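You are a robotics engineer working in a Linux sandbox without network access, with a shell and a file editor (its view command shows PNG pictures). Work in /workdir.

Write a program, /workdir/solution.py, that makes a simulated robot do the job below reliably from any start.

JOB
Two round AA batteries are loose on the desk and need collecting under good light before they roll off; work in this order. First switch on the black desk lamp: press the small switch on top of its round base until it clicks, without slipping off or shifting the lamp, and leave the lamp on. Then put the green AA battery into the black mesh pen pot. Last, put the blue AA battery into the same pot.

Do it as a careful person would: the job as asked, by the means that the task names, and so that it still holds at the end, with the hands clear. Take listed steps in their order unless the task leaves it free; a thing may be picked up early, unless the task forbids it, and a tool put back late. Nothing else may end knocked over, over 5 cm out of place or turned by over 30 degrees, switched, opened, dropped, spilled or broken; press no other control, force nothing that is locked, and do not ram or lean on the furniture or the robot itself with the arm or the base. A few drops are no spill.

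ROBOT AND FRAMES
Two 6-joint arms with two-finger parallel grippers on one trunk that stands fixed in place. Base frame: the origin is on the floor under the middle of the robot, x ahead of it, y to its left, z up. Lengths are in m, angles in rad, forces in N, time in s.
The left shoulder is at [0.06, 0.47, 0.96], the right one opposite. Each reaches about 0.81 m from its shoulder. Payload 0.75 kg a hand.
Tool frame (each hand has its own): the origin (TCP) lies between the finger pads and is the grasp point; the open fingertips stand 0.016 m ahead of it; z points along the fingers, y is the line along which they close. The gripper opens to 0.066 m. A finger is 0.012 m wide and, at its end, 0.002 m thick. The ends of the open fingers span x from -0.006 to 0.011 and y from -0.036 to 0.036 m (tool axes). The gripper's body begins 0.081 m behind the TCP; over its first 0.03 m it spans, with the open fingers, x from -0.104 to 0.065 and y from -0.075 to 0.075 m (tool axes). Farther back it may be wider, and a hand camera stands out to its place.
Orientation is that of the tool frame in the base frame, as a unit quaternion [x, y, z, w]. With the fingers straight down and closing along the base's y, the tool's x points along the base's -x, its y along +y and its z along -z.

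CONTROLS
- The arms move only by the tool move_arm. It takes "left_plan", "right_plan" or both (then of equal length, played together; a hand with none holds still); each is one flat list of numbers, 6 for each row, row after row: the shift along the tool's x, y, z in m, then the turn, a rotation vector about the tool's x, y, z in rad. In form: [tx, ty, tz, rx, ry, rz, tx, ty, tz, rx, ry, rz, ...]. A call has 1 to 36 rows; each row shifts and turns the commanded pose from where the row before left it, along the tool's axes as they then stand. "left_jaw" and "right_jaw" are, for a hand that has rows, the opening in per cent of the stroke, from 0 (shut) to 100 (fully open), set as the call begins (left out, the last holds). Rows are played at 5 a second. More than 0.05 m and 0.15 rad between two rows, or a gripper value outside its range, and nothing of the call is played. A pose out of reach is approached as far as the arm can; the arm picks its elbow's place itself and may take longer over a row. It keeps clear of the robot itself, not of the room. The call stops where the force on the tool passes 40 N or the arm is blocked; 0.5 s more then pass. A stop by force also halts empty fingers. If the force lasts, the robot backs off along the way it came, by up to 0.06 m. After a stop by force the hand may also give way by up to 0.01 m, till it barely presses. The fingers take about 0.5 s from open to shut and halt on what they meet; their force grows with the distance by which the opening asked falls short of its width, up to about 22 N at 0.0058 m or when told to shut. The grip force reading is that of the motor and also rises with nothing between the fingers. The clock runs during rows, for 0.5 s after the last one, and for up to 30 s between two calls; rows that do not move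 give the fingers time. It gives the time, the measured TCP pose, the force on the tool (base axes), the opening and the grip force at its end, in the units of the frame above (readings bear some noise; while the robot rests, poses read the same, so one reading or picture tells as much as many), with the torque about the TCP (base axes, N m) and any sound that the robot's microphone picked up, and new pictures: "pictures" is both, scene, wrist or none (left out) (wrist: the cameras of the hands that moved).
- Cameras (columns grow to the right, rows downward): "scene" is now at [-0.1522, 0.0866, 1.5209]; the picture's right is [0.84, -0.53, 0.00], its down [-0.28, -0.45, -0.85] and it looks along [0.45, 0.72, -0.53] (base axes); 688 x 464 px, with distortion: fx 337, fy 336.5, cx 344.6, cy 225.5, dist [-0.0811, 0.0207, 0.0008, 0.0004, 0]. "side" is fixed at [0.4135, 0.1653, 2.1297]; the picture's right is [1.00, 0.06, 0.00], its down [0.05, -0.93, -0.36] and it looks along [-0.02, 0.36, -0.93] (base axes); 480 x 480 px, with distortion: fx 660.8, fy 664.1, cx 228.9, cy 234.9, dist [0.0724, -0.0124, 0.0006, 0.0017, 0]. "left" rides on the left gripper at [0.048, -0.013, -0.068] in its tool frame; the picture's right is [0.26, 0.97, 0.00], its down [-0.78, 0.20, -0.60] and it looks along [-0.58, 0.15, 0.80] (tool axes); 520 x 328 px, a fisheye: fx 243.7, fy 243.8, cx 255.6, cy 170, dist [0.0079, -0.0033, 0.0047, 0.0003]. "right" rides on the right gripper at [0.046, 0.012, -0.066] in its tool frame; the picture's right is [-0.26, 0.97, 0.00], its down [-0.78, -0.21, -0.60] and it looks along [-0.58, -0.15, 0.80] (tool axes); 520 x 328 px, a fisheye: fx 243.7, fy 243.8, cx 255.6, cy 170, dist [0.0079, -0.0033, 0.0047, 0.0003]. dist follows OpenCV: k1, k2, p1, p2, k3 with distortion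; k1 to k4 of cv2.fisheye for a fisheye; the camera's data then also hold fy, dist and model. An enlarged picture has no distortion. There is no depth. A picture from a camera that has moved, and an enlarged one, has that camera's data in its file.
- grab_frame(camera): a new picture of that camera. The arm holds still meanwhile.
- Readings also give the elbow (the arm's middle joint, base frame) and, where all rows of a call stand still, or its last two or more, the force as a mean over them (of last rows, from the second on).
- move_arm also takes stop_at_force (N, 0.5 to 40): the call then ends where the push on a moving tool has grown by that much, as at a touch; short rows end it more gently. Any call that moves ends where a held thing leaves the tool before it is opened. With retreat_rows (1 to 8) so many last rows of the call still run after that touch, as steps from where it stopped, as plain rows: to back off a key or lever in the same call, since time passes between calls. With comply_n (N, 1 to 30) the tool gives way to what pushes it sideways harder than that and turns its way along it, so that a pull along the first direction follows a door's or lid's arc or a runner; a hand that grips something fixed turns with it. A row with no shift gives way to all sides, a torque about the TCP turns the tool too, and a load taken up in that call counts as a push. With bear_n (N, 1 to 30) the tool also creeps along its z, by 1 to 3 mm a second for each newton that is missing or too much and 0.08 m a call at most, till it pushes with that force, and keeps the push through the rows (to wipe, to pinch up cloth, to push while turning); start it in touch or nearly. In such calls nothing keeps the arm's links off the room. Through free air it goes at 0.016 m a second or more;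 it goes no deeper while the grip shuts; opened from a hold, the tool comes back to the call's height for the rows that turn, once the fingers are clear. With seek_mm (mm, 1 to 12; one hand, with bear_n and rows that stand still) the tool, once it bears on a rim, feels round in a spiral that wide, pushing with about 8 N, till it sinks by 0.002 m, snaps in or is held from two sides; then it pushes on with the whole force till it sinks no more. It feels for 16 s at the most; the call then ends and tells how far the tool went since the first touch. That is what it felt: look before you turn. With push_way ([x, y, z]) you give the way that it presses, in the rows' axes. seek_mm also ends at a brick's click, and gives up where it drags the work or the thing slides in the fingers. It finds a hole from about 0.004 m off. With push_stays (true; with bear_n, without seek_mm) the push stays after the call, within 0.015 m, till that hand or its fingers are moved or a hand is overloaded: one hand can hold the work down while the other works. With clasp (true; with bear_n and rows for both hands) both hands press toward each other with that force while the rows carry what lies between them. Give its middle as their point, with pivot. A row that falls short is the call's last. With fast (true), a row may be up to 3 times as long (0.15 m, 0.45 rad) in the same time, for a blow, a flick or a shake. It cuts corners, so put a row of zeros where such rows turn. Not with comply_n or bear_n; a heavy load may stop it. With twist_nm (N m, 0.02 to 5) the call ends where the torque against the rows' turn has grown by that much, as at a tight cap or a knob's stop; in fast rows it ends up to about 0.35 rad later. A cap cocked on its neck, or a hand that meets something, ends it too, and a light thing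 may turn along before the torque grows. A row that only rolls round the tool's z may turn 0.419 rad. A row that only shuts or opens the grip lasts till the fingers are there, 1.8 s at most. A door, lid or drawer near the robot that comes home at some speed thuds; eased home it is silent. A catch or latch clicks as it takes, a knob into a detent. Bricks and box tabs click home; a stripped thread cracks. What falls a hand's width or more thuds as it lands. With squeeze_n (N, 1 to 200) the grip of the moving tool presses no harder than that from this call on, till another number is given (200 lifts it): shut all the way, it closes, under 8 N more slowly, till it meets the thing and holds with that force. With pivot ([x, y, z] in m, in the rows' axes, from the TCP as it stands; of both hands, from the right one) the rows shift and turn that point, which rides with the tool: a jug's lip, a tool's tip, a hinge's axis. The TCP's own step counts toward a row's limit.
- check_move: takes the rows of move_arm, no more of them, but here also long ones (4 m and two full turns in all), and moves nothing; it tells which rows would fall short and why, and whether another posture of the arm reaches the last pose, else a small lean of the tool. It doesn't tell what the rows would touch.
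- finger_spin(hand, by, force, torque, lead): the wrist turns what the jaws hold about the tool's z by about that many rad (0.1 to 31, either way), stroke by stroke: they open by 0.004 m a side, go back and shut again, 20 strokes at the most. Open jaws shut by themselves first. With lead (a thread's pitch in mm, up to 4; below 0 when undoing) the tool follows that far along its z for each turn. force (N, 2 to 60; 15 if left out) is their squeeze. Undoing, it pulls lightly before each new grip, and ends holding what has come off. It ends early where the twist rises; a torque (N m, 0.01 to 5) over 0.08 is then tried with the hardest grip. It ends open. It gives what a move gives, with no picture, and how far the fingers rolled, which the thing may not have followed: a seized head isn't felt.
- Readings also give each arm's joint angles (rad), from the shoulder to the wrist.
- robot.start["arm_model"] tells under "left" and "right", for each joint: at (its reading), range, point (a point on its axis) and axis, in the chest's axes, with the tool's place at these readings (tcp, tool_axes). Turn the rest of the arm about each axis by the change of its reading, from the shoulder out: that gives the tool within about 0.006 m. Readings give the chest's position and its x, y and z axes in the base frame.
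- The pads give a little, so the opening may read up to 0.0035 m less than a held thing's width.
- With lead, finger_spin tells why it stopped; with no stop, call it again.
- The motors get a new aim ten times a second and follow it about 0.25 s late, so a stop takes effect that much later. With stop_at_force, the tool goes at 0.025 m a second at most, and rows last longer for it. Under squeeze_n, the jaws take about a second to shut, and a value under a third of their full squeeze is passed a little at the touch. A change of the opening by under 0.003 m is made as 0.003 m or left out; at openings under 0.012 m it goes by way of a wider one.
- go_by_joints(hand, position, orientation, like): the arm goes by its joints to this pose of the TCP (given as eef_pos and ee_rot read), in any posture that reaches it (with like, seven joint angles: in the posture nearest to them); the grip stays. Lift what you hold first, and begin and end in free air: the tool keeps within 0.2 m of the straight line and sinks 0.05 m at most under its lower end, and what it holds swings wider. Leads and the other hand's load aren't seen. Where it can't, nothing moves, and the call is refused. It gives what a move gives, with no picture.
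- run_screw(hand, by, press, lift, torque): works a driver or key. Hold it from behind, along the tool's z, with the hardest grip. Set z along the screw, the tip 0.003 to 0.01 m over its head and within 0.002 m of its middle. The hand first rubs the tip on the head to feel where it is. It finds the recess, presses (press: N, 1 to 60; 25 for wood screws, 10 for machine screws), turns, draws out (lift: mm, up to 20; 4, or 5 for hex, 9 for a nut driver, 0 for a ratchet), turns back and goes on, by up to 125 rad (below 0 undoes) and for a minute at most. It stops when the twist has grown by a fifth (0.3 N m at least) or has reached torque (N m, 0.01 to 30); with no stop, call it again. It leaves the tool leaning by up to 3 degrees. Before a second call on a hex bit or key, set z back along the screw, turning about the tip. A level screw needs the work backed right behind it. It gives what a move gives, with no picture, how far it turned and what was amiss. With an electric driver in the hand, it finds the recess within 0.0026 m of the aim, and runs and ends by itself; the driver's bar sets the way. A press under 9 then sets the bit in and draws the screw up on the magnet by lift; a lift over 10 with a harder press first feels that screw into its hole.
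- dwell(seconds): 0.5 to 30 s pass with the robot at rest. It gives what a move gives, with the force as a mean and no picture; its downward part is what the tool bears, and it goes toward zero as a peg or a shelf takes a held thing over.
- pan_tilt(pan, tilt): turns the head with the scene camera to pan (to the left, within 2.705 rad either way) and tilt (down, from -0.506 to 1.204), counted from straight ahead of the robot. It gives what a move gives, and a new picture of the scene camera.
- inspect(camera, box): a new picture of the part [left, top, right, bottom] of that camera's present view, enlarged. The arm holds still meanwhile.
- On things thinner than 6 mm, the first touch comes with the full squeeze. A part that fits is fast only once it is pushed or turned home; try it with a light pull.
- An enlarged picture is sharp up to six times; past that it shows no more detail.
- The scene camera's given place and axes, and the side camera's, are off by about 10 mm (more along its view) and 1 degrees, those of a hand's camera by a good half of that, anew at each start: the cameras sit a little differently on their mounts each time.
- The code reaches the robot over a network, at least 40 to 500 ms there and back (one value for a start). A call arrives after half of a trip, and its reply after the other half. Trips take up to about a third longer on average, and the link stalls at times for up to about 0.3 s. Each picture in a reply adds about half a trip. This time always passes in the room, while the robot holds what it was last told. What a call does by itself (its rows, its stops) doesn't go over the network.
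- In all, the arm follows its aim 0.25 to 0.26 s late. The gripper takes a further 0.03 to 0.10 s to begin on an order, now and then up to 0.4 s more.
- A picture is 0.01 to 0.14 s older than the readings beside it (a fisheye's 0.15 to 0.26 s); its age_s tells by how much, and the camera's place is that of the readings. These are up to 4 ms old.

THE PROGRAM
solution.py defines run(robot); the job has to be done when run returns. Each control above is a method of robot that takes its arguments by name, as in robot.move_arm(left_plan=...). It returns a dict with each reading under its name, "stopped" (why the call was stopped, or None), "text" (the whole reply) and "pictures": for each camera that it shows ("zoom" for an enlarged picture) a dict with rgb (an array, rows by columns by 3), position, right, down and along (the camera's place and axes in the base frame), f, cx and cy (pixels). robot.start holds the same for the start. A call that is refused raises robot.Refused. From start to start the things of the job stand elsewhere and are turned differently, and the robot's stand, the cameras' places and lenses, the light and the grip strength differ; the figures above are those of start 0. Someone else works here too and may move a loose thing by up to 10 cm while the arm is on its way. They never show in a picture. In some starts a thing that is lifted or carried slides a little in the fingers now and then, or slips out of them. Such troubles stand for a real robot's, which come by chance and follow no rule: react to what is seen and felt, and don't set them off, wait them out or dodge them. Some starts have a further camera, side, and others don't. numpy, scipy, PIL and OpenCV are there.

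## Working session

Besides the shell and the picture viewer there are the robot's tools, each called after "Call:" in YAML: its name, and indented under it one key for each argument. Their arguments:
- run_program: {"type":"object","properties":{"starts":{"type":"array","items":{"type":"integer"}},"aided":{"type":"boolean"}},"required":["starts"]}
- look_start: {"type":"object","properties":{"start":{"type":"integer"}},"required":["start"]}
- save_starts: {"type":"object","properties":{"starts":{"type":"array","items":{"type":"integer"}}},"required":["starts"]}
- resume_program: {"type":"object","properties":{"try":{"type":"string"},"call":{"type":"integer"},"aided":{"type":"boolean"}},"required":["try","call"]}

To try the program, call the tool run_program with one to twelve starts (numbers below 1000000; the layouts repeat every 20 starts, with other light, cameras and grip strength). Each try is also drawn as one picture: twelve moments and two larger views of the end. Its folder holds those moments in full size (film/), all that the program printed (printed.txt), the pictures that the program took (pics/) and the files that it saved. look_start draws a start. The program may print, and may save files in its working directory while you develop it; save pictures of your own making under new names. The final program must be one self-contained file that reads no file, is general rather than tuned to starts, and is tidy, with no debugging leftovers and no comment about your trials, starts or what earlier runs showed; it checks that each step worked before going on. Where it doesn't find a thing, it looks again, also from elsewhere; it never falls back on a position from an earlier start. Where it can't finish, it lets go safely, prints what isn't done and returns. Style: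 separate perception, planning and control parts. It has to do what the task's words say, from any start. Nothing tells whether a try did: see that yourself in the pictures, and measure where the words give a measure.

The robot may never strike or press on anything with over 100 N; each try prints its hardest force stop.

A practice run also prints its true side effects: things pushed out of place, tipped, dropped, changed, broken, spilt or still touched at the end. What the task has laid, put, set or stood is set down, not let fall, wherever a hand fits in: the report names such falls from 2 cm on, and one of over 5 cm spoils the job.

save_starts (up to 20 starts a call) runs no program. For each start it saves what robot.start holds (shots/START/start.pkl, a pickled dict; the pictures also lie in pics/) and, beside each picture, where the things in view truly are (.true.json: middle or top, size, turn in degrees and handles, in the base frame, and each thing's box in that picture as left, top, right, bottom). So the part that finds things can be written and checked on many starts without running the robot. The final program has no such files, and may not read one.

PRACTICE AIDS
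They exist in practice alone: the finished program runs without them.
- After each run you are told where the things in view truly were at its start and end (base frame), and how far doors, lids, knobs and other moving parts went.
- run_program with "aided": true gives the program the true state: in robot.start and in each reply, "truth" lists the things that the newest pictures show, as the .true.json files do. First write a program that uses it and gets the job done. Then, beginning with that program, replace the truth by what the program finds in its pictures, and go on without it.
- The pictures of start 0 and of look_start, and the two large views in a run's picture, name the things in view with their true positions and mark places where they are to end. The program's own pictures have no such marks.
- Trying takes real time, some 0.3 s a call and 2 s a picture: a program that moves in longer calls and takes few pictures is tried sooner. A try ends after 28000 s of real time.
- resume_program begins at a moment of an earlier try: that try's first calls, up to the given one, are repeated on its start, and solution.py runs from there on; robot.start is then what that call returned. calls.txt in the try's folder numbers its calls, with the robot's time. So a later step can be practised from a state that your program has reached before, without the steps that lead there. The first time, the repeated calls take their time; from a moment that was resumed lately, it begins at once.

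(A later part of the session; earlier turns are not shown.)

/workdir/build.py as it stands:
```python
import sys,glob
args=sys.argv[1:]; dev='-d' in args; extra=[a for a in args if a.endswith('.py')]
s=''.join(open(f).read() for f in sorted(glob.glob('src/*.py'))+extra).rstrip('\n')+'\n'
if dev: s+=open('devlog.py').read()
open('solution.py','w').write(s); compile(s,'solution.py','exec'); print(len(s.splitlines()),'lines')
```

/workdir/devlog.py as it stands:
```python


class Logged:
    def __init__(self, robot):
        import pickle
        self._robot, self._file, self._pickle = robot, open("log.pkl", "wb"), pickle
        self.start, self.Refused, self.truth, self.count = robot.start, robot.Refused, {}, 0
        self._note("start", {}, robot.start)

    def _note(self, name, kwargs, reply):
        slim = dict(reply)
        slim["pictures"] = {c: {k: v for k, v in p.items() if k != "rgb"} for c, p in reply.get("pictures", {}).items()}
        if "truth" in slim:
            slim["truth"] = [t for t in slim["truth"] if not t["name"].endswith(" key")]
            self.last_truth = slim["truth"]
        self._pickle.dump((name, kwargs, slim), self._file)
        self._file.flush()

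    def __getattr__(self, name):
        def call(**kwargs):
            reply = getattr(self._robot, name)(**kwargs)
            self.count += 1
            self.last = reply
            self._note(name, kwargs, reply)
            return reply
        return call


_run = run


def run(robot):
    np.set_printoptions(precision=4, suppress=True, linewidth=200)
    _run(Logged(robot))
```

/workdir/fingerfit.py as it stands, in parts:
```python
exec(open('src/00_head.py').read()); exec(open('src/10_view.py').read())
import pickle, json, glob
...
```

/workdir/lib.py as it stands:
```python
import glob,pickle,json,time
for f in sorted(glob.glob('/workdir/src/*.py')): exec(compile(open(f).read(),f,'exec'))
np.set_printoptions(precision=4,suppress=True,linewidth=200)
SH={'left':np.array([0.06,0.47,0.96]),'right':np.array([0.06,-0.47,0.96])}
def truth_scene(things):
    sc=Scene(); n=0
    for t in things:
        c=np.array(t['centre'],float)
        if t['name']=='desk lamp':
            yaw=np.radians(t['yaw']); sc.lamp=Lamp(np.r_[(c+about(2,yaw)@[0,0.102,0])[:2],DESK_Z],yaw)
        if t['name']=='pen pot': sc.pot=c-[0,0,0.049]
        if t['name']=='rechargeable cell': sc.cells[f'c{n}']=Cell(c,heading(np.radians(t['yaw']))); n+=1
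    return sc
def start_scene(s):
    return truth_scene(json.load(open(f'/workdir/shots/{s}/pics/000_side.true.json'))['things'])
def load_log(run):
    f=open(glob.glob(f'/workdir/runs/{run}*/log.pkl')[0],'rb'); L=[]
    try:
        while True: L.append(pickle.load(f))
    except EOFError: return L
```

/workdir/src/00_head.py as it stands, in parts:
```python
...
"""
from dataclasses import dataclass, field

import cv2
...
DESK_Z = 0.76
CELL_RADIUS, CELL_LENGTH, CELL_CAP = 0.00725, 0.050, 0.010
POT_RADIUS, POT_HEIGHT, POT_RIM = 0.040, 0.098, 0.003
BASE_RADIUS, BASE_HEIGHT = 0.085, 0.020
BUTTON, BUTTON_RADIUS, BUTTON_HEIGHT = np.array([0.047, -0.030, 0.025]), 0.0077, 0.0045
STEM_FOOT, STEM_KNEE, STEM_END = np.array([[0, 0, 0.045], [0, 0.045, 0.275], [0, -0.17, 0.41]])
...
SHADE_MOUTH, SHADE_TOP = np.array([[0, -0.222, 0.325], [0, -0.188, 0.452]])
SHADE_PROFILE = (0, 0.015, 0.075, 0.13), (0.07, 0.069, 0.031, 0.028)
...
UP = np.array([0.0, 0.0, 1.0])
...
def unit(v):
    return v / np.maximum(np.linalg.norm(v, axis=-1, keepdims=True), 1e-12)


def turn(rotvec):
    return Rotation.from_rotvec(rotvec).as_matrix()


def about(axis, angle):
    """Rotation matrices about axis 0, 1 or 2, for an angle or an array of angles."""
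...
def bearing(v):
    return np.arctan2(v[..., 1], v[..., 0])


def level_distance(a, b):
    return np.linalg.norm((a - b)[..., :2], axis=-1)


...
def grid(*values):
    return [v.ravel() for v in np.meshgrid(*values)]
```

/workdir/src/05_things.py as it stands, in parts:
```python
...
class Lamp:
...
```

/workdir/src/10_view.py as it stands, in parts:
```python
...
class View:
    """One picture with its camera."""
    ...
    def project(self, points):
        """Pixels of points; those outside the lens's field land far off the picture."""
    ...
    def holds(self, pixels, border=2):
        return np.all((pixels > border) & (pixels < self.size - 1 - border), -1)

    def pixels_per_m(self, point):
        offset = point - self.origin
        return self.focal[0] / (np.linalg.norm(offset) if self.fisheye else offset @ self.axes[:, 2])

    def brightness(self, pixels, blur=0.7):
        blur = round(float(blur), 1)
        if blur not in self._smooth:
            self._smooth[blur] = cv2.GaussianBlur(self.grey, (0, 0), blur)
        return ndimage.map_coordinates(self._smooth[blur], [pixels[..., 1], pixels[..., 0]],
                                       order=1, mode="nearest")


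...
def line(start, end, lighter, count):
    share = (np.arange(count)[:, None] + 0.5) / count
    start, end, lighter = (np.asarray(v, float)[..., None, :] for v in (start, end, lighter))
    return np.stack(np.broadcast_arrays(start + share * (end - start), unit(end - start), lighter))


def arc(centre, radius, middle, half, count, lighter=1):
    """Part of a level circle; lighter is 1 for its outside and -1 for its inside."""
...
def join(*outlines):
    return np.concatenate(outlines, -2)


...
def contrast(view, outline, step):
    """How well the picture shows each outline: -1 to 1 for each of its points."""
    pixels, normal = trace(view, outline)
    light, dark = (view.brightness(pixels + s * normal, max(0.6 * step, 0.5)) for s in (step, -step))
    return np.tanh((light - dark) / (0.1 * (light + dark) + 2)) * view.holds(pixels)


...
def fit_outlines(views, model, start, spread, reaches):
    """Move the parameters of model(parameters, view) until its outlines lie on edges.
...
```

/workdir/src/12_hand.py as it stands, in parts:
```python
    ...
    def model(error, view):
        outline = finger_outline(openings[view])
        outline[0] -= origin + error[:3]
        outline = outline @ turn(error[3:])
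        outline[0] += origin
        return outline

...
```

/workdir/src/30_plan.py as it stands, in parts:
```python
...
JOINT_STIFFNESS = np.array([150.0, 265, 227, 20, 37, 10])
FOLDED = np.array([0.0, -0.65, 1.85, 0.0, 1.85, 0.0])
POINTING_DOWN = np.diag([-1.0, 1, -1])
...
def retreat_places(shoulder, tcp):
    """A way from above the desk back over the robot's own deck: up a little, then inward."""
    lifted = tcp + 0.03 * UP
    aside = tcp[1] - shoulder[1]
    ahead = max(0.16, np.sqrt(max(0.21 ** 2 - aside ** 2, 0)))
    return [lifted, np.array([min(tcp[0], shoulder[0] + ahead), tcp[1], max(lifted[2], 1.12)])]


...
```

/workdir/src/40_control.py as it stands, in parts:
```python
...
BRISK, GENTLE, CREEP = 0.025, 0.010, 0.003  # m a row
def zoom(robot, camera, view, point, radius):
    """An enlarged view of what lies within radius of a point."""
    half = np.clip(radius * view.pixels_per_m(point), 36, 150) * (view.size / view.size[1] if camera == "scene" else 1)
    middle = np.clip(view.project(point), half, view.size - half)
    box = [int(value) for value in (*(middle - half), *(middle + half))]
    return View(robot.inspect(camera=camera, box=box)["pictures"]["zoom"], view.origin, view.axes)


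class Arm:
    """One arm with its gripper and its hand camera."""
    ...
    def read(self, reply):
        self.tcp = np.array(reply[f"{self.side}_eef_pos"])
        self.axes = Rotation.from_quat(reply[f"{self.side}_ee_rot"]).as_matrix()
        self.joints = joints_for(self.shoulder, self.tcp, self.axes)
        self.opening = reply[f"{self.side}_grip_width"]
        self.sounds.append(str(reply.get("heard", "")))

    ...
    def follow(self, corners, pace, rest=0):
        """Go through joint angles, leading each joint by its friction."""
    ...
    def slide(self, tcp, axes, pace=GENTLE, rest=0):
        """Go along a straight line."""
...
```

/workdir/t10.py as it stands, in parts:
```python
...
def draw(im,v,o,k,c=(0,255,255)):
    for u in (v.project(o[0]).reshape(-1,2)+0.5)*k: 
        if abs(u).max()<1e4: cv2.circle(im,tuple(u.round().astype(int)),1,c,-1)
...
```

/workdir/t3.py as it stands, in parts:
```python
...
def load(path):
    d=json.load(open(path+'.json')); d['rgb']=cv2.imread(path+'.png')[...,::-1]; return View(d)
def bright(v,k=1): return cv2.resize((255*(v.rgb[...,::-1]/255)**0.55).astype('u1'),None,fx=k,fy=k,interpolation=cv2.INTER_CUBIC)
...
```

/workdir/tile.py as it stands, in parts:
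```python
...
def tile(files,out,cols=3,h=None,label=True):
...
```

View /workdir/t.png

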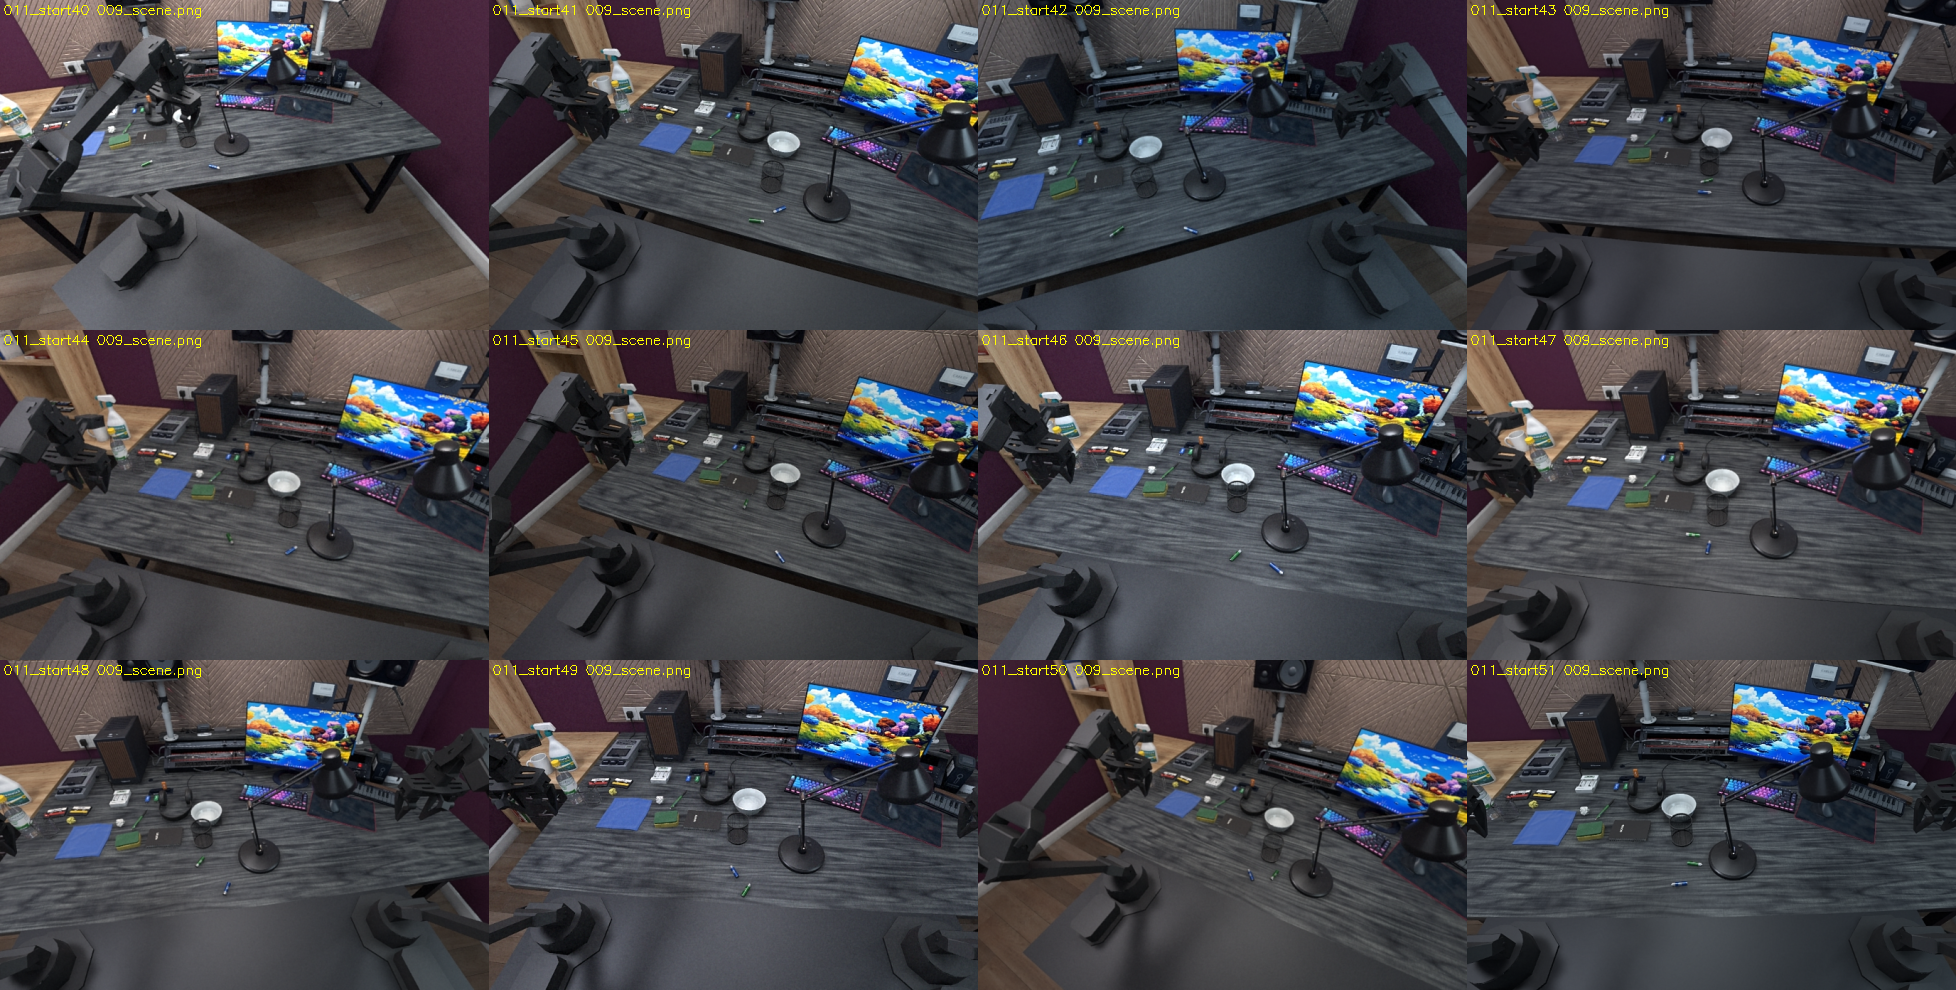

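```bash
cd /workdir && python3 - <<'E'
p='src/30_plan.py'; s=open(p).read()
s=s.replace("FOLDED = np.array([0.0, -0.65, 1.85, 0.0, 1.85, 0.0])","FOLDED = np.array([0.0, -0.65, 1.5, 0.0, 1.95, 0.0])")
open(p,'w').write(s)
p='src/00_head.py'; s=open(p).read()
s=s.replace("POT_RADIUS, POT_HEIGHT, POT_RIM = 0.040, 0.098, 0.003\nBASE_RADIUS, BASE_HEIGHT = 0.085, 0.020","POT_RADIUS, POT_HEIGHT, POT_RIM, POT_BAND = 0.040, 0.098, 0.003, 0.006\nBASE_RADIUS, BASE_WALL = 0.085, 0.013")
s=s.replace("from dataclasses import dataclass, field\n","import copy\nfrom dataclasses import dataclass, field\n")
open(p,'w').write(s)
p='src/10_view.py'; s=open(p).read()
s=s.replace('''    def brightness(self''','''    def shaded(self, grey):
        """The same view with other brightness values."""
        view = copy.copy(self)
        view.grey, view._smooth = grey.astype(np.float32), {}
        return view

    def brightness(self''')
open(p,'w').write(s)
E
cat > src/14_lamp.py <<'E'
def flanks(view, start, end, radii, count, lighter=1):
    """The two edges of a rod or cone as the camera sees it."""
    across = unit(np.cross(end - start, start - view.origin))
    return join(*(line(start + side * radii[0] * across, end + side * radii[1] * across, side * lighter * across, count)
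                  for side in (1, -1)))


def square(half, step):
    """Level shifts."""
    return np.column_stack(grid(*[np.arange(-half, half + step / 2, step)] * 2, [0]))


def best_places(view, model, places, step, count=1, apart=0.03):
    """The places where model(places, view) fits best, each with its score."""
    score = np.concatenate([contrast(view, model(part, view), step).mean(-1)
                            for part in np.array_split(places, len(places) // 3000 + 1)])
    found = []
    for _ in range(count):
        found.append((places[score.argmax()], float(score.max())))
        score = np.where(level_distance(places, found[-1][0]) < apart, -1, score)
    return found


def fix_place(view, model, guess, doubt, detail, height_doubt):
    """Place and score of a thing that lies within doubt of guess; its edges are detail apart or more."""
    scale = view.pixels_per_m(guess)
    step = max(detail / 2 * scale, 1.0)
    (place, _), = best_places(view, model, guess + square(doubt, max(0.8 * step / scale, doubt / 50)), step)
    place, _ = fit_outlines([view], model, place, [0.004, 0.004, height_doubt], [2 * step, 1.2 * step + 1, 2])
    return place, float(contrast(view, model(place, view), step).mean())


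def foot_outline(foot, view):
    toward = bearing(view.origin - foot)
    return join(arc(foot, BASE_RADIUS, toward, 1.5, 20), arc(foot + BASE_WALL * UP, BASE_RADIUS, toward + np.pi, 1.5, 20))


def button_outline(top, view):
    toward = bearing(view.origin - top)
    return join(arc(top - BUTTON_HEIGHT * UP, BUTTON_RADIUS, toward, 1.35, 20),
                arc(top - 0.0005 * UP, BUTTON_RADIUS, toward, 1.3, 20, -1),
                arc(top, BUTTON_RADIUS, toward + np.pi, 1.3, 12, -1))


def stem_score(view, lamp):
    """How well the picture shows the lamp's stem and its dark shade."""
    foot, knee, end, mouth, top = lamp.place([STEM_FOOT, STEM_KNEE, STEM_END, SHADE_MOUTH, SHADE_TOP])
    heights, radii = SHADE_PROFILE
    waist = mouth + unit(top - mouth) * heights[2]
    outline = join(flanks(view, foot, knee, (0.007, 0.007), 12), flanks(view, knee, end, (0.007, 0.007), 8),
                   flanks(view, mouth, waist, (radii[0], radii[2]), 8), flanks(view, waist, top, radii[2:], 4))
    return float(contrast(view, outline, 0.007 * view.pixels_per_m(knee)).mean())


def lamp_candidates(view, places):
    """Lamps in a wide view, the likeliest first."""
    found = []
    for foot, score in best_places(view, foot_outline, places, 1.5, count=3):
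        lamps = [Lamp(foot, yaw) for yaw in np.radians(np.arange(-180, 180, 3))]
        scores = [stem_score(view, lamp) for lamp in lamps]
        found.append((score + max(scores), lamps[np.argmax(scores)]))
    return [lamp for score, lamp in sorted(found, key=lambda pair: -pair[0]) if score > 0.7]


def fit_lamp(view, guess):
    """The lamp from a close view of its foot, turned as its button tells; None if it is not there."""
    foot, score = fix_place(view, foot_outline, guess.foot, 0.015, 0.005, 0.0005)
    yaws = guess.yaw + np.radians(np.arange(-25, 25, 0.5))
    buttons = foot + about(2, yaws) @ BUTTON
    button_score = contrast(view, button_outline(buttons, view), 1.5).mean(-1)
    if DEBUG: print('lamp', round(score, 2), button_score.max().round(2), np.degrees(guess.yaw).round(), np.degrees(yaws[button_score.argmax()]).round(1))
    if score < 0.55:
        return None
    return Lamp(foot, yaws[button_score.argmax()] if button_score.max() > 0.3 else guess.yaw)


def rim_outline(pot, view):
    """The outer and the inner edge of the dark band round the pot's mouth."""
    top, under = pot + POT_HEIGHT * UP, pot + (POT_HEIGHT - POT_BAND) * UP
    toward = bearing(view.origin - pot)
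    near = np.arccos(np.minimum(POT_RADIUS / level_distance(view.origin, pot), 0.5))
    inner = POT_RADIUS - POT_RIM
    return join(arc(under, POT_RADIUS, toward, near, 14), arc(top, POT_RADIUS, toward + np.pi, np.pi - near, 16),
                arc(top, inner, toward, near, 14, -1), arc(under, inner, toward + np.pi, np.pi - near, 16, -1))


def pot_outline(pot, view):
    toward = bearing(view.origin - pot)
    return join(rim_outline(pot, view), flanks(view, pot, pot + POT_HEIGHT * UP, [POT_RADIUS - 0.001] * 2, 10),
                arc(pot, POT_RADIUS, toward, 1.4, 16), arc(pot + POT_BAND * UP, POT_RADIUS, toward, 1.0, 8, -1))


def pot_candidates(view, places):
    return [pot for pot, score in best_places(view, pot_outline, places, 1.0, count=3) if score > 0.15 and (not DEBUG or print('  potc',pot,round(score,2)) is None)]


def fit_pot(view, guess):
    pot, score = fix_place(view, pot_outline, guess, 0.015, 0.003, 0.0005)
    if DEBUG: print('pot', round(score, 2))
    return pot if score > 0.35 else None


E
echo "DEBUG = False

" > src/01_debug.py
cat > t11.py <<'E'
from t10 import *
import lib
def desk_places(view):
    p=np.column_stack(grid(np.arange(0.2,0.86,0.005),np.arange(-1.1,1.1,0.005),[DESK_Z]))
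    p=p[np.min([level_distance(p,s) for s in SH.values()],0)<0.74]
    return p[view.holds(view.project(p))]
lib.DEBUG=True
if __name__=='__main__':
  for s in range(40,52):
    d=f'runs/011_start{s}/pics/'; sc=start_scene(s%20); print('---',s)
    v=load(d+'009_scene'); t=time.time(); P=desk_places(v)
    print([(f[:2],round(c,2)) for f,c in best_places(v,foot_outline,P,1.5,2)])
    L=lamp_candidates(v,P); print([(l.foot[:2]-sc.lamp.foot[:2],round(stem_score(v,l),2),np.degrees(l.yaw).round()) for l in L],round(time.time()-t,1))
    C=pot_candidates(v,P); print(C[0]-sc.pot,round(time.time()-t,1))
    if s>40:
        v=load(d+'010_scene'); P=desk_places(v); l=fit_lamp(load(d+'011_zoom'),lamp_candidates(v,P)[0]); lib.DEBUG=False; c=pot_candidates(v,P)[0]; lib.DEBUG=True; p=fit_pot(load(d+'012_zoom'),c); print('errs',(l.foot-sc.lamp.foot)*1000,None if p is None else (p-sc.pot)*1000)
E
python3 t11.py
```

```text
--- 40
[(array([0.56, 0.56]), 0.95), (array([0.625, 0.06 ]), 0.5)]
[(array([-0.0179, -0.0221]), 0.65, np.float64(48.0))] 1.0
  potc [0.46  0.745 0.76 ] 0.37
  potc [0.575 0.82  0.76 ] 0.33
  potc [0.63 0.88 0.76] 0.28
[-0.019 -0.026  0.   ] 2.1
--- 41
[(array([ 0.475, -0.16 ]), 0.89), (array([0.715, 0.765]), 0.47)]
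[(array([ 0.005, -0.013]), 0.47, np.float64(12.0))] 1.1
  potc [0.505 0.055 0.76 ] 0.53
  potc [ 0.72 -0.22  0.76] 0.31
  potc [ 0.77  -0.335  0.76 ] 0.3
[ 0.012 -0.008  0.   ] 2.5
lamp 0.57 0.17 18.0 2.5
pot 0.39
errs [ 5.0753 -9.7414  0.    ] [ 9.5292 -5.9549 -0.0097]
--- 42
[(array([ 0.49, -0.14]), 0.95), (array([ 0.2 , -0.94]), 0.43)]
[(array([0.02 , 0.007]), 0.58, np.float64(21.0)), (array([-0.195, -0.543]), 0.31, np.float64(54.0))] 1.1
  potc [0.525 0.08  0.76 ] 0.49
  potc [ 0.725 -0.76   0.76 ] 0.28
  potc [ 0.615 -0.88   0.76 ] 0.26
[0.018 0.005 0.   ] 2.3
lamp 0.97 0.8 18.0 0.5
pot 0.54
errs [16.4222  8.9135 -0.0037] [16.1586 10.2927  0.0475]
--- 43
[(array([ 0.485, -0.165]), 0.93), (array([0.725, 0.75 ]), 0.43)]
[(array([ 0.015, -0.018]), 0.63, np.float64(18.0))] 1.2
  potc [0.57 0.06 0.76] 0.5
  potc [ 0.77 -0.34  0.76] 0.35
  potc [ 0.695 -0.805  0.76 ] 0.32
[ 0.014 -0.014  0.   ] 2.6
lamp 0.9 0.8 18.0 -1.0
pot 0.58
errs [ 10.6206 -18.2323   0.0261] [ 16.1837 -17.3486  -0.0245]
--- 44
[(array([ 0.43, -0.16]), 0.87), (array([0.74, 0.18]), 0.63)]
[(array([-0.04 , -0.013]), 0.29, np.float64(30.0)), (array([0.27 , 0.327]), 0.18, np.float64(-21.0)), (array([0.145, 1.097]), 0.21, np.float64(54.0))] 1.1
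  potc [ 0.485 -0.     0.76 ] 0.41
  potc [0.54  0.915 0.76 ] 0.29
  potc [0.485 0.84  0.76 ] 0.26
[-0.051 -0.013  0.   ] 2.4
lamp 0.62 0.87 12.0 3.5
pot 0.43
errs [-52.7076  -4.5263  -0.0289] [-57.5377  -7.1423  -0.014 ]
--- 45
[(array([ 0.485, -0.15 ]), 0.94), (array([0.725, 0.775]), 0.49)]
[(array([ 0.015, -0.003]), 0.56, np.float64(21.0)), (array([0.255, 0.922]), 0.24, np.float64(-111.0))] 1.0
  potc [0.57 0.06 0.76] 0.52
  potc [ 0.725 -0.21   0.76 ] 0.28
  potc [0.485 0.055 0.76 ] 0.28
[ 0.02  -0.002  0.   ] 2.3
lamp 0.9 0.76 18.0 0.0
pot 0.51
errs [14.8877 -8.3677  0.0109] [17.2596 -5.181   0.0251]
--- 46
[(array([ 0.44 , -0.115]), 0.92), (array([0.76 , 0.245]), 0.57)]
[(array([ 0.0186, -0.0139]), 0.51, np.float64(21.0)), (array([0.3386, 0.3461]), 0.21, np.float64(-81.0))] 1.1
  potc [0.55 0.07 0.76] 0.39
  potc [0.705 0.72  0.76 ] 0.34
  potc [ 0.79  -0.385  0.76 ] 0.3
[ 0.023 -0.018  0.   ] 2.4
lamp 0.92 0.9 18.0 2.0
pot 0.42
errs [ 17.1083 -19.2189  -0.0076] [ 15.8088 -21.5982  -0.0352]
--- 47
[(array([ 0.405, -0.16 ]), 0.87), (array([0.745, 0.195]), 0.63)]
[(array([-0.015, -0.013]), 0.36, np.float64(0.0)), (array([0.325, 0.342]), 0.24, np.float64(72.0))] 1.1
  potc [0.48 0.05 0.76] 0.5
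  potc [0.675 0.695 0.76 ] 0.33
  potc [ 0.66 -0.79  0.76] 0.26
[-0.013 -0.009  0.   ] 2.4
lamp 0.89 0.89 24.0 0.0
pot 0.59
errs [-14.8299  -8.9199   0.0508] [-17.1505  -7.0319  -0.0059]
--- 48
[(array([ 0.415, -0.14 ]), 0.93), (array([0.75 , 0.205]), 0.61)]
[(array([-0.005,  0.007]), 0.56, np.float64(30.0)), (array([0.33 , 0.352]), 0.27, np.float64(-87.0))] 1.2
  potc [0.515 0.075 0.76 ] 0.39
  potc [0.7   0.705 0.76 ] 0.34
  potc [ 0.62 -0.11  0.76] 0.27
[-0.007  0.003  0.   ] 2.6
lamp 0.87 0.08 30.0 21.5
pot 0.43
errs [-7.151   1.4497 -0.0265] [-4.7483  1.0712  0.0098]
--- 49
[(array([ 0.465, -0.2  ]), 0.94), (array([0.75, 0.71]), 0.52)]
[(array([ 0.045, -0.003]), 0.48, np.float64(12.0))] 1.1
  potc [0.53 0.04 0.76] 0.56
  potc [0.74  0.665 0.76 ] 0.3
  potc [ 0.65 -0.42  0.76] 0.28
[ 0.042 -0.001  0.   ] 2.5
lamp 0.83 0.48 12.0 0.5
pot 0.44
errs [ 41.9338 -12.8083  -0.0067] [ 40.255  -11.007    0.0353]
--- 50
[(array([ 0.405, -0.09 ]), 0.95), (array([0.735, 0.265]), 0.7)]
[(array([-0.015,  0.007]), 0.6, np.float64(21.0)), (array([0.315, 0.362]), 0.27, np.float64(-84.0)), (array([0.26 , 0.907]), 0.18, np.float64(-156.0))] 1.0
  potc [0.445 0.09  0.76 ] 0.59
  potc [0.67  0.755 0.76 ] 0.34
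  potc [ 0.635 -0.06   0.76 ] 0.28
[-0.015  0.008  0.   ] 2.2
lamp 0.93 0.84 21.0 0.0
pot 0.65
errs [-10.6989  11.8063  -0.1129] [-10.7684  13.3329   0.0279]
--- 51
[(array([ 0.43, -0.09]), 0.95), (array([0.76 , 0.265]), 0.59)]
[(array([0.01 , 0.007]), 0.54, np.float64(27.0)), (array([0.34 , 0.362]), 0.16, np.float64(123.0))] 1.1
  potc [0.53  0.085 0.76 ] 0.36
  potc [0.68 0.83 0.76] 0.31
  potc [0.72 0.76 0.76] 0.28
[0.01  0.001 0.   ] 2.4
lamp 0.94 0.08 27.0 24.5
pot 0.39
errs [ 9.7722  3.1244 -0.0182] [12.7221  2.6545  0.015 ]
```

```bash
cd /workdir && cat > t12.py <<'E'
from t10 import *
for n in('000','009','010'):
    v=load(f'runs/011_start44/pics/{n}_scene'); print(v.origin,v.axes[:,2],v.axes[:,0])
def cam(p,t):
    A=about(2,p)@about(1,t)@np.array([[0,0,1],[-1,0,0],[0,-1,0.]]); return np.array([-0.18,0,1.5])+A@[0,-0.03,0.06],A
def obs(x,views,P0):
    o=[]
    for p,t in views:
        c,A=cam(p,t); c=c+A@x[:3]; A=A@turn(x[3:6]); q=(P0+np.r_[x[6:8],0]-c)@A; o+=[337*q[0]/q[2],337*q[1]/q[2],337*0.085/np.linalg.norm(q)*0.5]
    return np.array(o)
for P0 in(np.array([0.45,-0.14,.76]),np.array([0.58,0.58,.76])):
  b=np.arctan2(P0[1],P0[0]+.18)
  for views in([(0,.78)],[(-.6,.78),(.6,.78)],[(-.8,.78),(0,.78),(.8,.78)],[(-.8,.9),(0,.45),(.8,.9)],[(-.7,.6),(0,1.15),(.7,.6)],[(-.7,.6),(-.8,1.1),(.8,1.1),(.7,.6)],[(-.7,.6),(-.8,1.1),(.8,1.1),(.7,.6),(0,.78)]):
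    V=[(p+b,t) for p,t in views]; sp=np.array([.01,.01,.02,.0175,.0175,.0175,1,1]); J=np.stack([(obs(e*sp*1e-4,V,P0)-obs(e*0,V,P0))/1e-4 for e in np.eye(8)],1)
    print(views,[(np.sqrt(np.diag(np.linalg.inv(J.T@J/s**2+np.eye(8))))[6:]*1000).round(1) for s in(0.15,0.4)],np.abs(obs(np.zeros(8),V,P0).reshape(-1,3)).max(0)[:2].round())
E
python3 t12.py
```

```text
[-0.1167  0.0214  1.4998] [ 0.6983  0.1657 -0.6964] [ 0.2309 -0.973   0.    ]
[-0.1172  0.0213  1.499 ] [ 0.6924  0.1643 -0.7026] [ 0.2309 -0.973  -0.    ]
[-0.1152 -0.0099  1.499 ] [ 0.7075 -0.0758 -0.7026] [-0.1065 -0.9943  0.    ]
[(0, 0.78)] [array([20.7, 19.1]), array([22.4, 19.2])] [ 0. 37.]
[(-0.6, 0.78), (0.6, 0.78)] [array([ 4.9, 11.1]), array([ 9.6, 11.3])] [146.  73.]
[(-0.8, 0.78), (0, 0.78), (0.8, 0.78)] [array([ 4.2, 11. ]), array([ 7.9, 11.1])] [200. 104.]
[(-0.8, 0.9), (0, 0.45), (0.8, 0.9)] [array([2.9, 2.2]), array([4.6, 3.2])] [195. 166.]
[(-0.7, 0.6), (0, 1.15), (0.7, 0.6)] [array([3.4, 5. ]), array([5.1, 5.8])] [183. 159.]
[(-0.7, 0.6), (-0.8, 1.1), (0.8, 1.1), (0.7, 0.6)] [array([0.8, 0.5]), array([2.1, 1.4])] [194. 159.]
[(-0.7, 0.6), (-0.8, 1.1), (0.8, 1.1), (0.7, 0.6), (0, 0.78)] [array([0.8, 0.5]), array([2.1, 1.4])] [194. 159.]
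[(0, 0.78)] [array([22.7, 22.6]), array([27. , 25.2])] [ 0. 34.]
[(-0.6, 0.78), (0.6, 0.78)] [array([12. , 14.2]), array([17., 17.])] [178.   0.]
[(-0.8, 0.78), (0, 0.78), (0.8, 0.78)] [array([11.2, 13.8]), array([14.3, 15.4])] [247.  34.]
[(-0.8, 0.9), (0, 0.45), (0.8, 0.9)] [array([5.5, 5. ]), array([9.5, 8.2])] [248.  84.]
[(-0.7, 0.6), (0, 1.15), (0.7, 0.6)] [array([7.4, 8.3]), array([ 9.6, 10. ])] [216. 181.]
[(-0.7, 0.6), (-0.8, 1.1), (0.8, 1.1), (0.7, 0.6)] [array([1.4, 1.2]), array([3.8, 3.2])] [256.  85.]
[(-0.7, 0.6), (-0.8, 1.1), (0.8, 1.1), (0.7, 0.6), (0, 0.78)] [array([1.4, 1.2]), array([3.6, 3.1])] [256.  85.]
```

```bash
cd /workdir && cat > exp3.py <<'E'
def run(robot):
    arms={s:Arm(robot,s) for s in('left','right')}
    for a in arms.values():
        ax=a.axes
        for p in retreat_places(a.shoulder,a.tcp): a.slide(p,ax,BRISK)
        a.follow([np.r_[a.joints[0],FOLDED[1:]],FOLDED],BRISK,rest=3)
    T={}
    for t in robot.start['truth']: T.setdefault(t['name'],[]).append(np.array(t['centre']))
    sw=T['desk lamp switch'][0]; foot=sw-about(2,0 if sw[1]<0.3 else np.pi/4)@[0.047,-0.03,0.022]
    v=View(robot.start['pictures']['scene']); b=float(bearing(foot-[-0.18,0,0]))
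    for p,t in [(-.7,.6),(-.8,1.1),(.8,1.1),(.7,.6),(0,.78)]:
        v=View(robot.pan_tilt(pan=b+p,tilt=t)['pictures']['scene']); zoom(robot,'scene',v,foot+0.01*UP,0.15)
    zoom(robot,'scene',v,T['pen pot'][0],0.1)
    for c in T['rechargeable cell']: zoom(robot,'scene',v,c,0.05)
E
python3 build.py -d exp3.py
```

```text
835 lines
```

Call:
run_program:
  starts: [40,44,49,52,53,55,56,57,59,60]
  aided: true

```text
start 40: the program ran to its end; ended at 22 s after 19 calls; force stops 0; side effects: none; picture: runs/012_start40/film.png
truly, at the start (base frame, m): desk lamp switch middle [0.632, 0.594, 0.782], slid to -0.0 (shut 0.0, open 0.002); rechargeable cell middle [0.265, 0.822, 0.767], turned 158.0 degrees; pen pot middle [0.479, 0.771, 0.809], turned 79.0 degrees; rechargeable cell middle [0.411, 0.555, 0.767], turned 103.0 degrees
truly, at the end (base frame, m): desk lamp switch middle [0.632, 0.594, 0.782], slid to -0.0 (shut 0.0, open 0.002); rechargeable cell middle [0.265, 0.822, 0.767], turned 158.0 degrees; pen pot middle [0.479, 0.771, 0.809], turned 79.0 degrees; rechargeable cell middle [0.411, 0.555, 0.767], turned 103.0 degrees
truly, parts that move: desk lamp switch slides from 0 (shut) to 2 (open) mm: -0 at the start, -0 to -0 on the way, -0 at the end

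start 44: the program ran to its end; ended at 29 s after 19 calls; force stops 0; side effects: none; picture: runs/012_start44/film.png
truly, at the start (base frame, m): desk lamp switch middle [0.517, -0.177, 0.782], slid to -0.0 (shut 0.0, open 0.002); rechargeable cell middle [0.393, 0.21, 0.767], turned 37.0 degrees; pen pot middle [0.536, 0.013, 0.809], turned -83.0 degrees; rechargeable cell middle [0.394, -0.013, 0.767], turned 137.0 degrees; desk lamp middle [0.47, -0.249, 0.988], turned 0.0 degrees; notebook middle [0.61, 0.24, 0.766], turned -2.0 degrees
truly, at the end (base frame, m): desk lamp switch middle [0.517, -0.177, 0.782], slid to -0.0 (shut 0.0, open 0.002); rechargeable cell middle [0.393, 0.21, 0.767], turned 37.0 degrees; pen pot middle [0.536, 0.013, 0.809], turned -83.0 degrees; rechargeable cell middle [0.394, -0.013, 0.767], turned 137.0 degrees
truly, parts that move: desk lamp switch slides from 0 (shut) to 2 (open) mm: -0 at the start, -0 to -0 on the way, -0 at the end

start 49: the program ran to its end; ended at 36 s after 19 calls; force stops 0; side effects: none; picture: runs/012_start49/film.png
truly, at the start (base frame, m): desk lamp switch middle [0.467, -0.227, 0.782], slid to -0.0 (shut 0.0, open 0.002); rechargeable cell middle [0.258, -0.002, 0.767], turned 153.0 degrees; pen pot middle [0.488, 0.041, 0.809], turned -140.0 degrees; rechargeable cell middle [0.326, 0.043, 0.767], turned -148.0 degrees; desk lamp middle [0.42, -0.299, 0.988], turned 0.0 degrees; notebook middle [0.56, 0.19, 0.766], turned -2.0 degrees
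truly, at the end (base frame, m): desk lamp switch middle [0.467, -0.227, 0.782], slid to -0.0 (shut 0.0, open 0.002); rechargeable cell middle [0.258, -0.002, 0.767], turned 153.0 degrees; pen pot middle [0.488, 0.041, 0.809], turned -140.0 degrees; rechargeable cell middle [0.326, 0.043, 0.767], turned -148.0 degrees
truly, parts that move: desk lamp switch slides from 0 (shut) to 2 (open) mm: -0 at the start, -0 to -0 on the way, -0 at the end

start 52: the program ran to its end; ended at 35 s after 19 calls; force stops 0; side effects: none; picture: runs/012_start52/film.png
truly, at the start (base frame, m): desk lamp switch middle [0.467, -0.177, 0.782], slid to -0.0 (shut 0.0, open 0.002); rechargeable cell middle [0.422, 0.126, 0.767], turned -47.0 degrees; pen pot middle [0.514, 0.036, 0.809], turned 157.0 degrees; rechargeable cell middle [0.3, -0.161, 0.767], turned 123.0 degrees; desk lamp middle [0.42, -0.249, 0.988], turned 0.0 degrees; notebook middle [0.56, 0.24, 0.766], turned -2.0 degrees; water bowl middle [0.66, 0.053, 0.786], turned -90.0 degrees; sponge middle [0.55, 0.39, 0.776]
truly, at the end (base frame, m): desk lamp switch middle [0.467, -0.177, 0.782], slid to -0.0 (shut 0.0, open 0.002); rechargeable cell middle [0.422, 0.126, 0.767], turned -47.0 degrees; pen pot middle [0.514, 0.036, 0.809], turned 157.0 degrees; rechargeable cell middle [0.3, -0.161, 0.767], turned 123.0 degrees
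truly, parts that move: desk lamp switch slides from 0 (shut) to 2 (open) mm: -0 at the start, -0 to -0 on the way, -0 at the end

start 53: the program ran to its end; ended at 29 s after 19 calls; force stops 0; side effects: none; picture: runs/012_start53/film.png
truly, at the start (base frame, m): desk lamp switch middle [0.469, -0.177, 0.782], slid to -0.0 (shut 0.0, open 0.002); rechargeable cell middle [0.294, 0.093, 0.767], turned -21.0 degrees; pen pot middle [0.519, 0.006, 0.809], turned 172.0 degrees; rechargeable cell middle [0.281, -0.073, 0.767], turned -73.0 degrees; desk lamp middle [0.424, -0.25, 0.988], turned 2.0 degrees; notebook middle [0.56, 0.24, 0.766], turned -2.0 degrees; water bowl middle [0.66, 0.053, 0.786], turned -90.0 degrees; sponge middle [0.55, 0.39, 0.776]; fn key middle [0.7, -0.342, 0.784], slid to -0.0 (shut 0.0, open 0.004); menu key middle [0.707, -0.324, 0.784], slid to -0.0 (shut 0.0, open 0.004)
truly, at the end (base frame, m): desk lamp switch middle [0.469, -0.177, 0.782], slid to -0.0 (shut 0.0, open 0.002); rechargeable cell middle [0.294, 0.093, 0.767], turned -21.0 degrees; pen pot middle [0.519, 0.006, 0.809], turned 172.0 degrees; rechargeable cell middle [0.281, -0.073, 0.767], turned -73.0 degrees
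truly, parts that move: desk lamp switch slides from 0 (shut) to 2 (open) mm: -0 at the start, -0 to -0 on the way, -0 at the end; fn key slides from 0 (shut) to 4 (open) mm: -0 at the start, -0 to -0 on the way, -0 at the end; menu key slides from 0 (shut) to 4 (open) mm: -0 at the start, -0 to -0 on the way, -0 at the end

start 55: the program ran to its end; ended at 27 s after 19 calls; force stops 0; side effects: none; picture: runs/012_start55/film.png
truly, at the start (base frame, m): desk lamp switch middle [0.517, -0.177, 0.782], slid to -0.0 (shut 0.0, open 0.002); rechargeable cell middle [0.357, 0.067, 0.767], turned -86.0 degrees; pen pot middle [0.555, 0.069, 0.809], turned 144.0 degrees; rechargeable cell middle [0.362, 0.001, 0.767], turned -69.0 degrees; desk lamp middle [0.47, -0.249, 0.988], turned 0.0 degrees
truly, at the end (base frame, m): desk lamp switch middle [0.517, -0.177, 0.782], slid to -0.0 (shut 0.0, open 0.002); rechargeable cell middle [0.357, 0.067, 0.767], turned -86.0 degrees; pen pot middle [0.555, 0.069, 0.809], turned 144.0 degrees; rechargeable cell middle [0.362, 0.001, 0.767], turned -69.0 degrees
truly, parts that move: desk lamp switch slides from 0 (shut) to 2 (open) mm: -0 at the start, -0 to -0 on the way, -0 at the end

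start 56: the program ran to its end; ended at 27 s after 19 calls; force stops 0; side effects: none; picture: runs/012_start56/film.png
truly, at the start (base frame, m): desk lamp switch middle [0.466, -0.077, 0.782], slid to -0.0 (shut 0.0, open 0.002); rechargeable cell middle [0.313, 0.153, 0.767], turned 68.0 degrees; pen pot middle [0.454, 0.115, 0.809], turned -90.0 degrees; rechargeable cell middle [0.282, -0.062, 0.767], turned -97.0 degrees; desk lamp middle [0.421, -0.15, 0.988], turned 1.0 degrees
truly, at the end (base frame, m): desk lamp switch middle [0.466, -0.077, 0.782], slid to -0.0 (shut 0.0, open 0.002); rechargeable cell middle [0.313, 0.153, 0.767], turned 68.0 degrees; pen pot middle [0.454, 0.115, 0.809], turned -90.0 degrees; rechargeable cell middle [0.282, -0.062, 0.767], turned -97.0 degrees
truly, parts that move: desk lamp switch slides from 0 (shut) to 2 (open) mm: -0 at the start, -0 to -0 on the way, -0 at the end

start 57: the program ran to its end; ended at 31 s after 19 calls; force stops 0; side effects: none; picture: runs/012_start57/film.png
truly, at the start (base frame, m): desk lamp switch middle [0.517, -0.177, 0.782], slid to -0.0 (shut 0.0, open 0.002); rechargeable cell middle [0.352, 0.025, 0.767], turned 145.0 degrees; pen pot middle [0.534, 0.054, 0.809], turned -83.0 degrees; rechargeable cell middle [0.44, 0.01, 0.767], turned -103.0 degrees; desk lamp middle [0.47, -0.249, 0.988], turned 0.0 degrees
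truly, at the end (base frame, m): desk lamp switch middle [0.517, -0.177, 0.782], slid to -0.0 (shut 0.0, open 0.002); rechargeable cell middle [0.352, 0.025, 0.767], turned 145.0 degrees; pen pot middle [0.534, 0.054, 0.809], turned -83.0 degrees; rechargeable cell middle [0.44, 0.01, 0.767], turned -103.0 degrees
truly, parts that move: desk lamp switch slides from 0 (shut) to 2 (open) mm: -0 at the start, -0 to -0 on the way, -0 at the end

start 59: the program ran to its end; ended at 28 s after 19 calls; force stops 0; side effects: none; picture: runs/012_start59/film.png
truly, at the start (base frame, m): desk lamp switch middle [0.467, -0.177, 0.782], slid to -0.0 (shut 0.0, open 0.002); rechargeable cell middle [0.337, 0.02, 0.767], turned 66.0 degrees; pen pot middle [0.432, 0.064, 0.809], turned -130.0 degrees; rechargeable cell middle [0.282, -0.095, 0.767], turned -105.0 degrees; desk lamp middle [0.42, -0.249, 0.988], turned 0.0 degrees
truly, at the end (base frame, m): desk lamp switch middle [0.467, -0.177, 0.782], slid to -0.0 (shut 0.0, open 0.002); rechargeable cell middle [0.337, 0.02, 0.767], turned 66.0 degrees; pen pot middle [0.432, 0.064, 0.809], turned -130.0 degrees; rechargeable cell middle [0.282, -0.095, 0.767], turned -105.0 degrees
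truly, parts that move: desk lamp switch slides from 0 (shut) to 2 (open) mm: -0 at the start, -0 to -0 on the way, -0 at the end

start 60: the program ran to its end; ended at 30 s after 19 calls; force stops 0; side effects: none; picture: runs/012_start60/film.png
truly, at the start (base frame, m): desk lamp switch middle [0.632, 0.594, 0.782], slid to -0.0 (shut 0.0, open 0.002); rechargeable cell middle [0.265, 0.822, 0.767], turned 158.0 degrees; pen pot middle [0.479, 0.771, 0.809], turned 79.0 degrees; rechargeable cell middle [0.411, 0.555, 0.767], turned 103.0 degrees
truly, at the end (base frame, m): desk lamp switch middle [0.632, 0.594, 0.782], slid to -0.0 (shut 0.0, open 0.002); rechargeable cell middle [0.265, 0.822, 0.767], turned 158.0 degrees; pen pot middle [0.479, 0.771, 0.809], turned 79.0 degrees; rechargeable cell middle [0.411, 0.555, 0.767], turned 103.0 degrees
truly, parts that move: desk lamp switch slides from 0 (shut) to 2 (open) mm: -0 at the start, -0 to -0 on the way, -0 at the end
```

```bash
cd /workdir && cat > t13.py <<'E'
from t10 import *
from scipy.optimize import least_squares
def solve(views,seen,sa=0.001,sr=0.01):
    def res(x):
        out=[x[:6]/[.01,.01,.02,.0175,.0175,.0175]]
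        for v,s in zip(views,seen):
            q=((np.r_[x[6:],DESK_Z]-v.origin)@v.axes-x[:3])@turn(x[3:6]); m=(s-v.origin)@v.axes
            out+=[(unit(q)-unit(m))/sa,[(np.linalg.norm(q)-np.linalg.norm(m))/sr]]
        return np.concatenate(out)
    r=least_squares(res,np.r_[np.zeros(6),seen[-1][:2]],x_scale=0.01); return r.x,r.fun
for d in sorted(glob.glob('runs/012*')):
    s=int(d.split('start')[1]); sc=start_scene(s%20); fs=sorted(glob.glob(d+'/pics/0[012]*.png'))[4:]; fs=[f[:-4] for f in fs]
    o=f'{s}'
    for V in([load(f) for f in fs[0:10:2]],[load(f) for f in fs[1:10:2]]):
        seen=[];sco=[]
        for v in V:
            p,c=fix_place(v,foot_outline,sc.lamp.foot,0.08,0.005,0.0005); p,c=fix_place(v,foot_outline,p,0.003,0.005,0.02); seen.append(p); sco.append(c)
        x,r=solve(V,seen); o+=f" raw {((seen[-1]-sc.lamp.foot)*1000).round()} cal {((x[6:]-sc.lamp.foot[:2])*1000).round(1)} res {np.abs(r[6:]).max():.1f} sc {min(sco):.2f} |"
    print(o,(x[:3]*1000).round(),np.degrees(x[3:6]).round(1))
E
python3 t13.py
```

```text
40 raw [-17. -23.  -1.] cal [-3.2 -3.4] res 1.5 sc 0.82 | raw [-12. -20.  -7.] cal [-0.7 -7. ] res 1.6 sc 0.62 | [  8. -14.  10.] [ 0.2 -0.6 -0.1]
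44 raw [-46.  -2.  -4.] cal [-3.2 -2.8] res 3.0 sc 0.52 | raw [-44.  -2. -12.] cal [-2.9 -0.4] res 3.5 sc 0.69 | [  7. -15.   1.] [ 1.3 -0.9  0.7]
49 raw [ 40. -19.   3.] cal [-0.4  0.4] res 1.0 sc 0.87 | raw [ 37. -19.   4.] cal [ 0.1 -0.7] res 0.8 sc 0.85 | [  2.   2. -23.] [-1.8 -0.5  0.2]
52 raw [ -3. -14.  -3.] cal [-1.3 -0.5] res 1.2 sc 0.89 | raw [  0. -15. -10.] cal [ 0.5 -1.4] res 0.3 sc 0.92 | [-4. -8. -9.] [-0.2 -0.6  0.2]
53 raw [13.  7. -1.] cal [ 0.9 -1.1] res 0.7 sc 0.91 | raw [14.  6. -5.] cal [ 1.8 -1.1] res 0.2 sc 0.90 | [ -2.  -0. -10.] [-0.3  0.8  0.4]
55 raw [-3. -4. -5.] cal [-2.6  1.2] res 2.0 sc 0.75 | raw [  2.  -6. -13.] cal [-0.8 -0.1] res 0.2 sc 0.90 | [  2.   0. -12.] [ 0.4 -0.3  0.9]
56 raw [27. -1.  4.] cal [-1.8 -1. ] res 0.4 sc 0.92 | raw [25. -2.  6.] cal [-2.  -1.2] res 0.2 sc 0.91 | [  3.   8. -12.] [-0.9 -0.1 -0. ]
57 raw [13. 12.  2.] cal [ 2.2 -1.3] res 1.2 sc 0.85 | raw [13. 11.  1.] cal [1.1 0.7] res 0.9 sc 0.71 | [-1.  1. -2.] [-0.3  0.7 -1.1]
59 raw [-2.  2. -6.] cal [-2.8 -0.3] res 0.9 sc 0.89 | raw [  4.   0. -16.] cal [-0.2 -1. ] res 0.4 sc 0.90 | [  2.  -2. -11.] [0.4 0.1 0.6]
60 raw [20.  1.  0.] cal [10.5  6. ] res 1.8 sc 0.65 | raw [17. -3.  2.] cal [8.5 4.7] res 1.8 sc 0.56 | [-5.  5.  8.] [ 0.2 -0.3 -0.3]
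```

```bash
cd /workdir && cat > t14.py <<'E'
from t10 import *
from scipy.optimize import least_squares
exec(open('t13.py').read().split('for d in')[0])
def calibrated(s):
    d=f'runs/012_start{s}'; sc=start_scene(s%20); fs=[f[:-4] for f in sorted(glob.glob(d+'/pics/0[012]*.png'))[4:]]
    V=[load(f) for f in fs[0:10:2]]; seen=[]
    for v in V:
        p,c=fix_place(v,foot_outline,sc.lamp.foot,0.08,0.005,0.0005); p,c=fix_place(v,foot_outline,p,0.003,0.005,0.02); seen.append(p)
    x,r=solve(V,seen); W=[load(f) for f in fs]
    for v in W: v.origin=v.origin+v.axes@x[:3]; v.axes=v.axes@turn(x[3:6])
    return sc,W
if __name__=='__main__':
  ims=[]
  for s in(56,57,40):
    sc,W=calibrated(s); v=W[8]; lamp=sc.lamp; k=4; im=bright(v,k)
    foot, knee, end, mouth, top = lamp.place([STEM_FOOT, STEM_KNEE, STEM_END, SHADE_MOUTH, SHADE_TOP]); heights, radii = SHADE_PROFILE
    waist = mouth + unit(top - mouth) * heights[2]
    draw(im,v,join(flanks(v, foot, knee, (0.007, 0.007), 32), flanks(v, knee, end, (0.007, 0.007), 28),flanks(v, mouth, waist, (radii[0], radii[2]), 18), flanks(v, waist, top, radii[2:], 14)),k)
    u=(v.project(lamp.place([0,-.08,.26]))*k).astype(int); ims.append(im[max(u[1]-400,0):u[1]+450,u[0]-300:u[0]+500])
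  tile(ims,'t.png',3,600)
E
python3 t14.py
```

```text
(no output)
```

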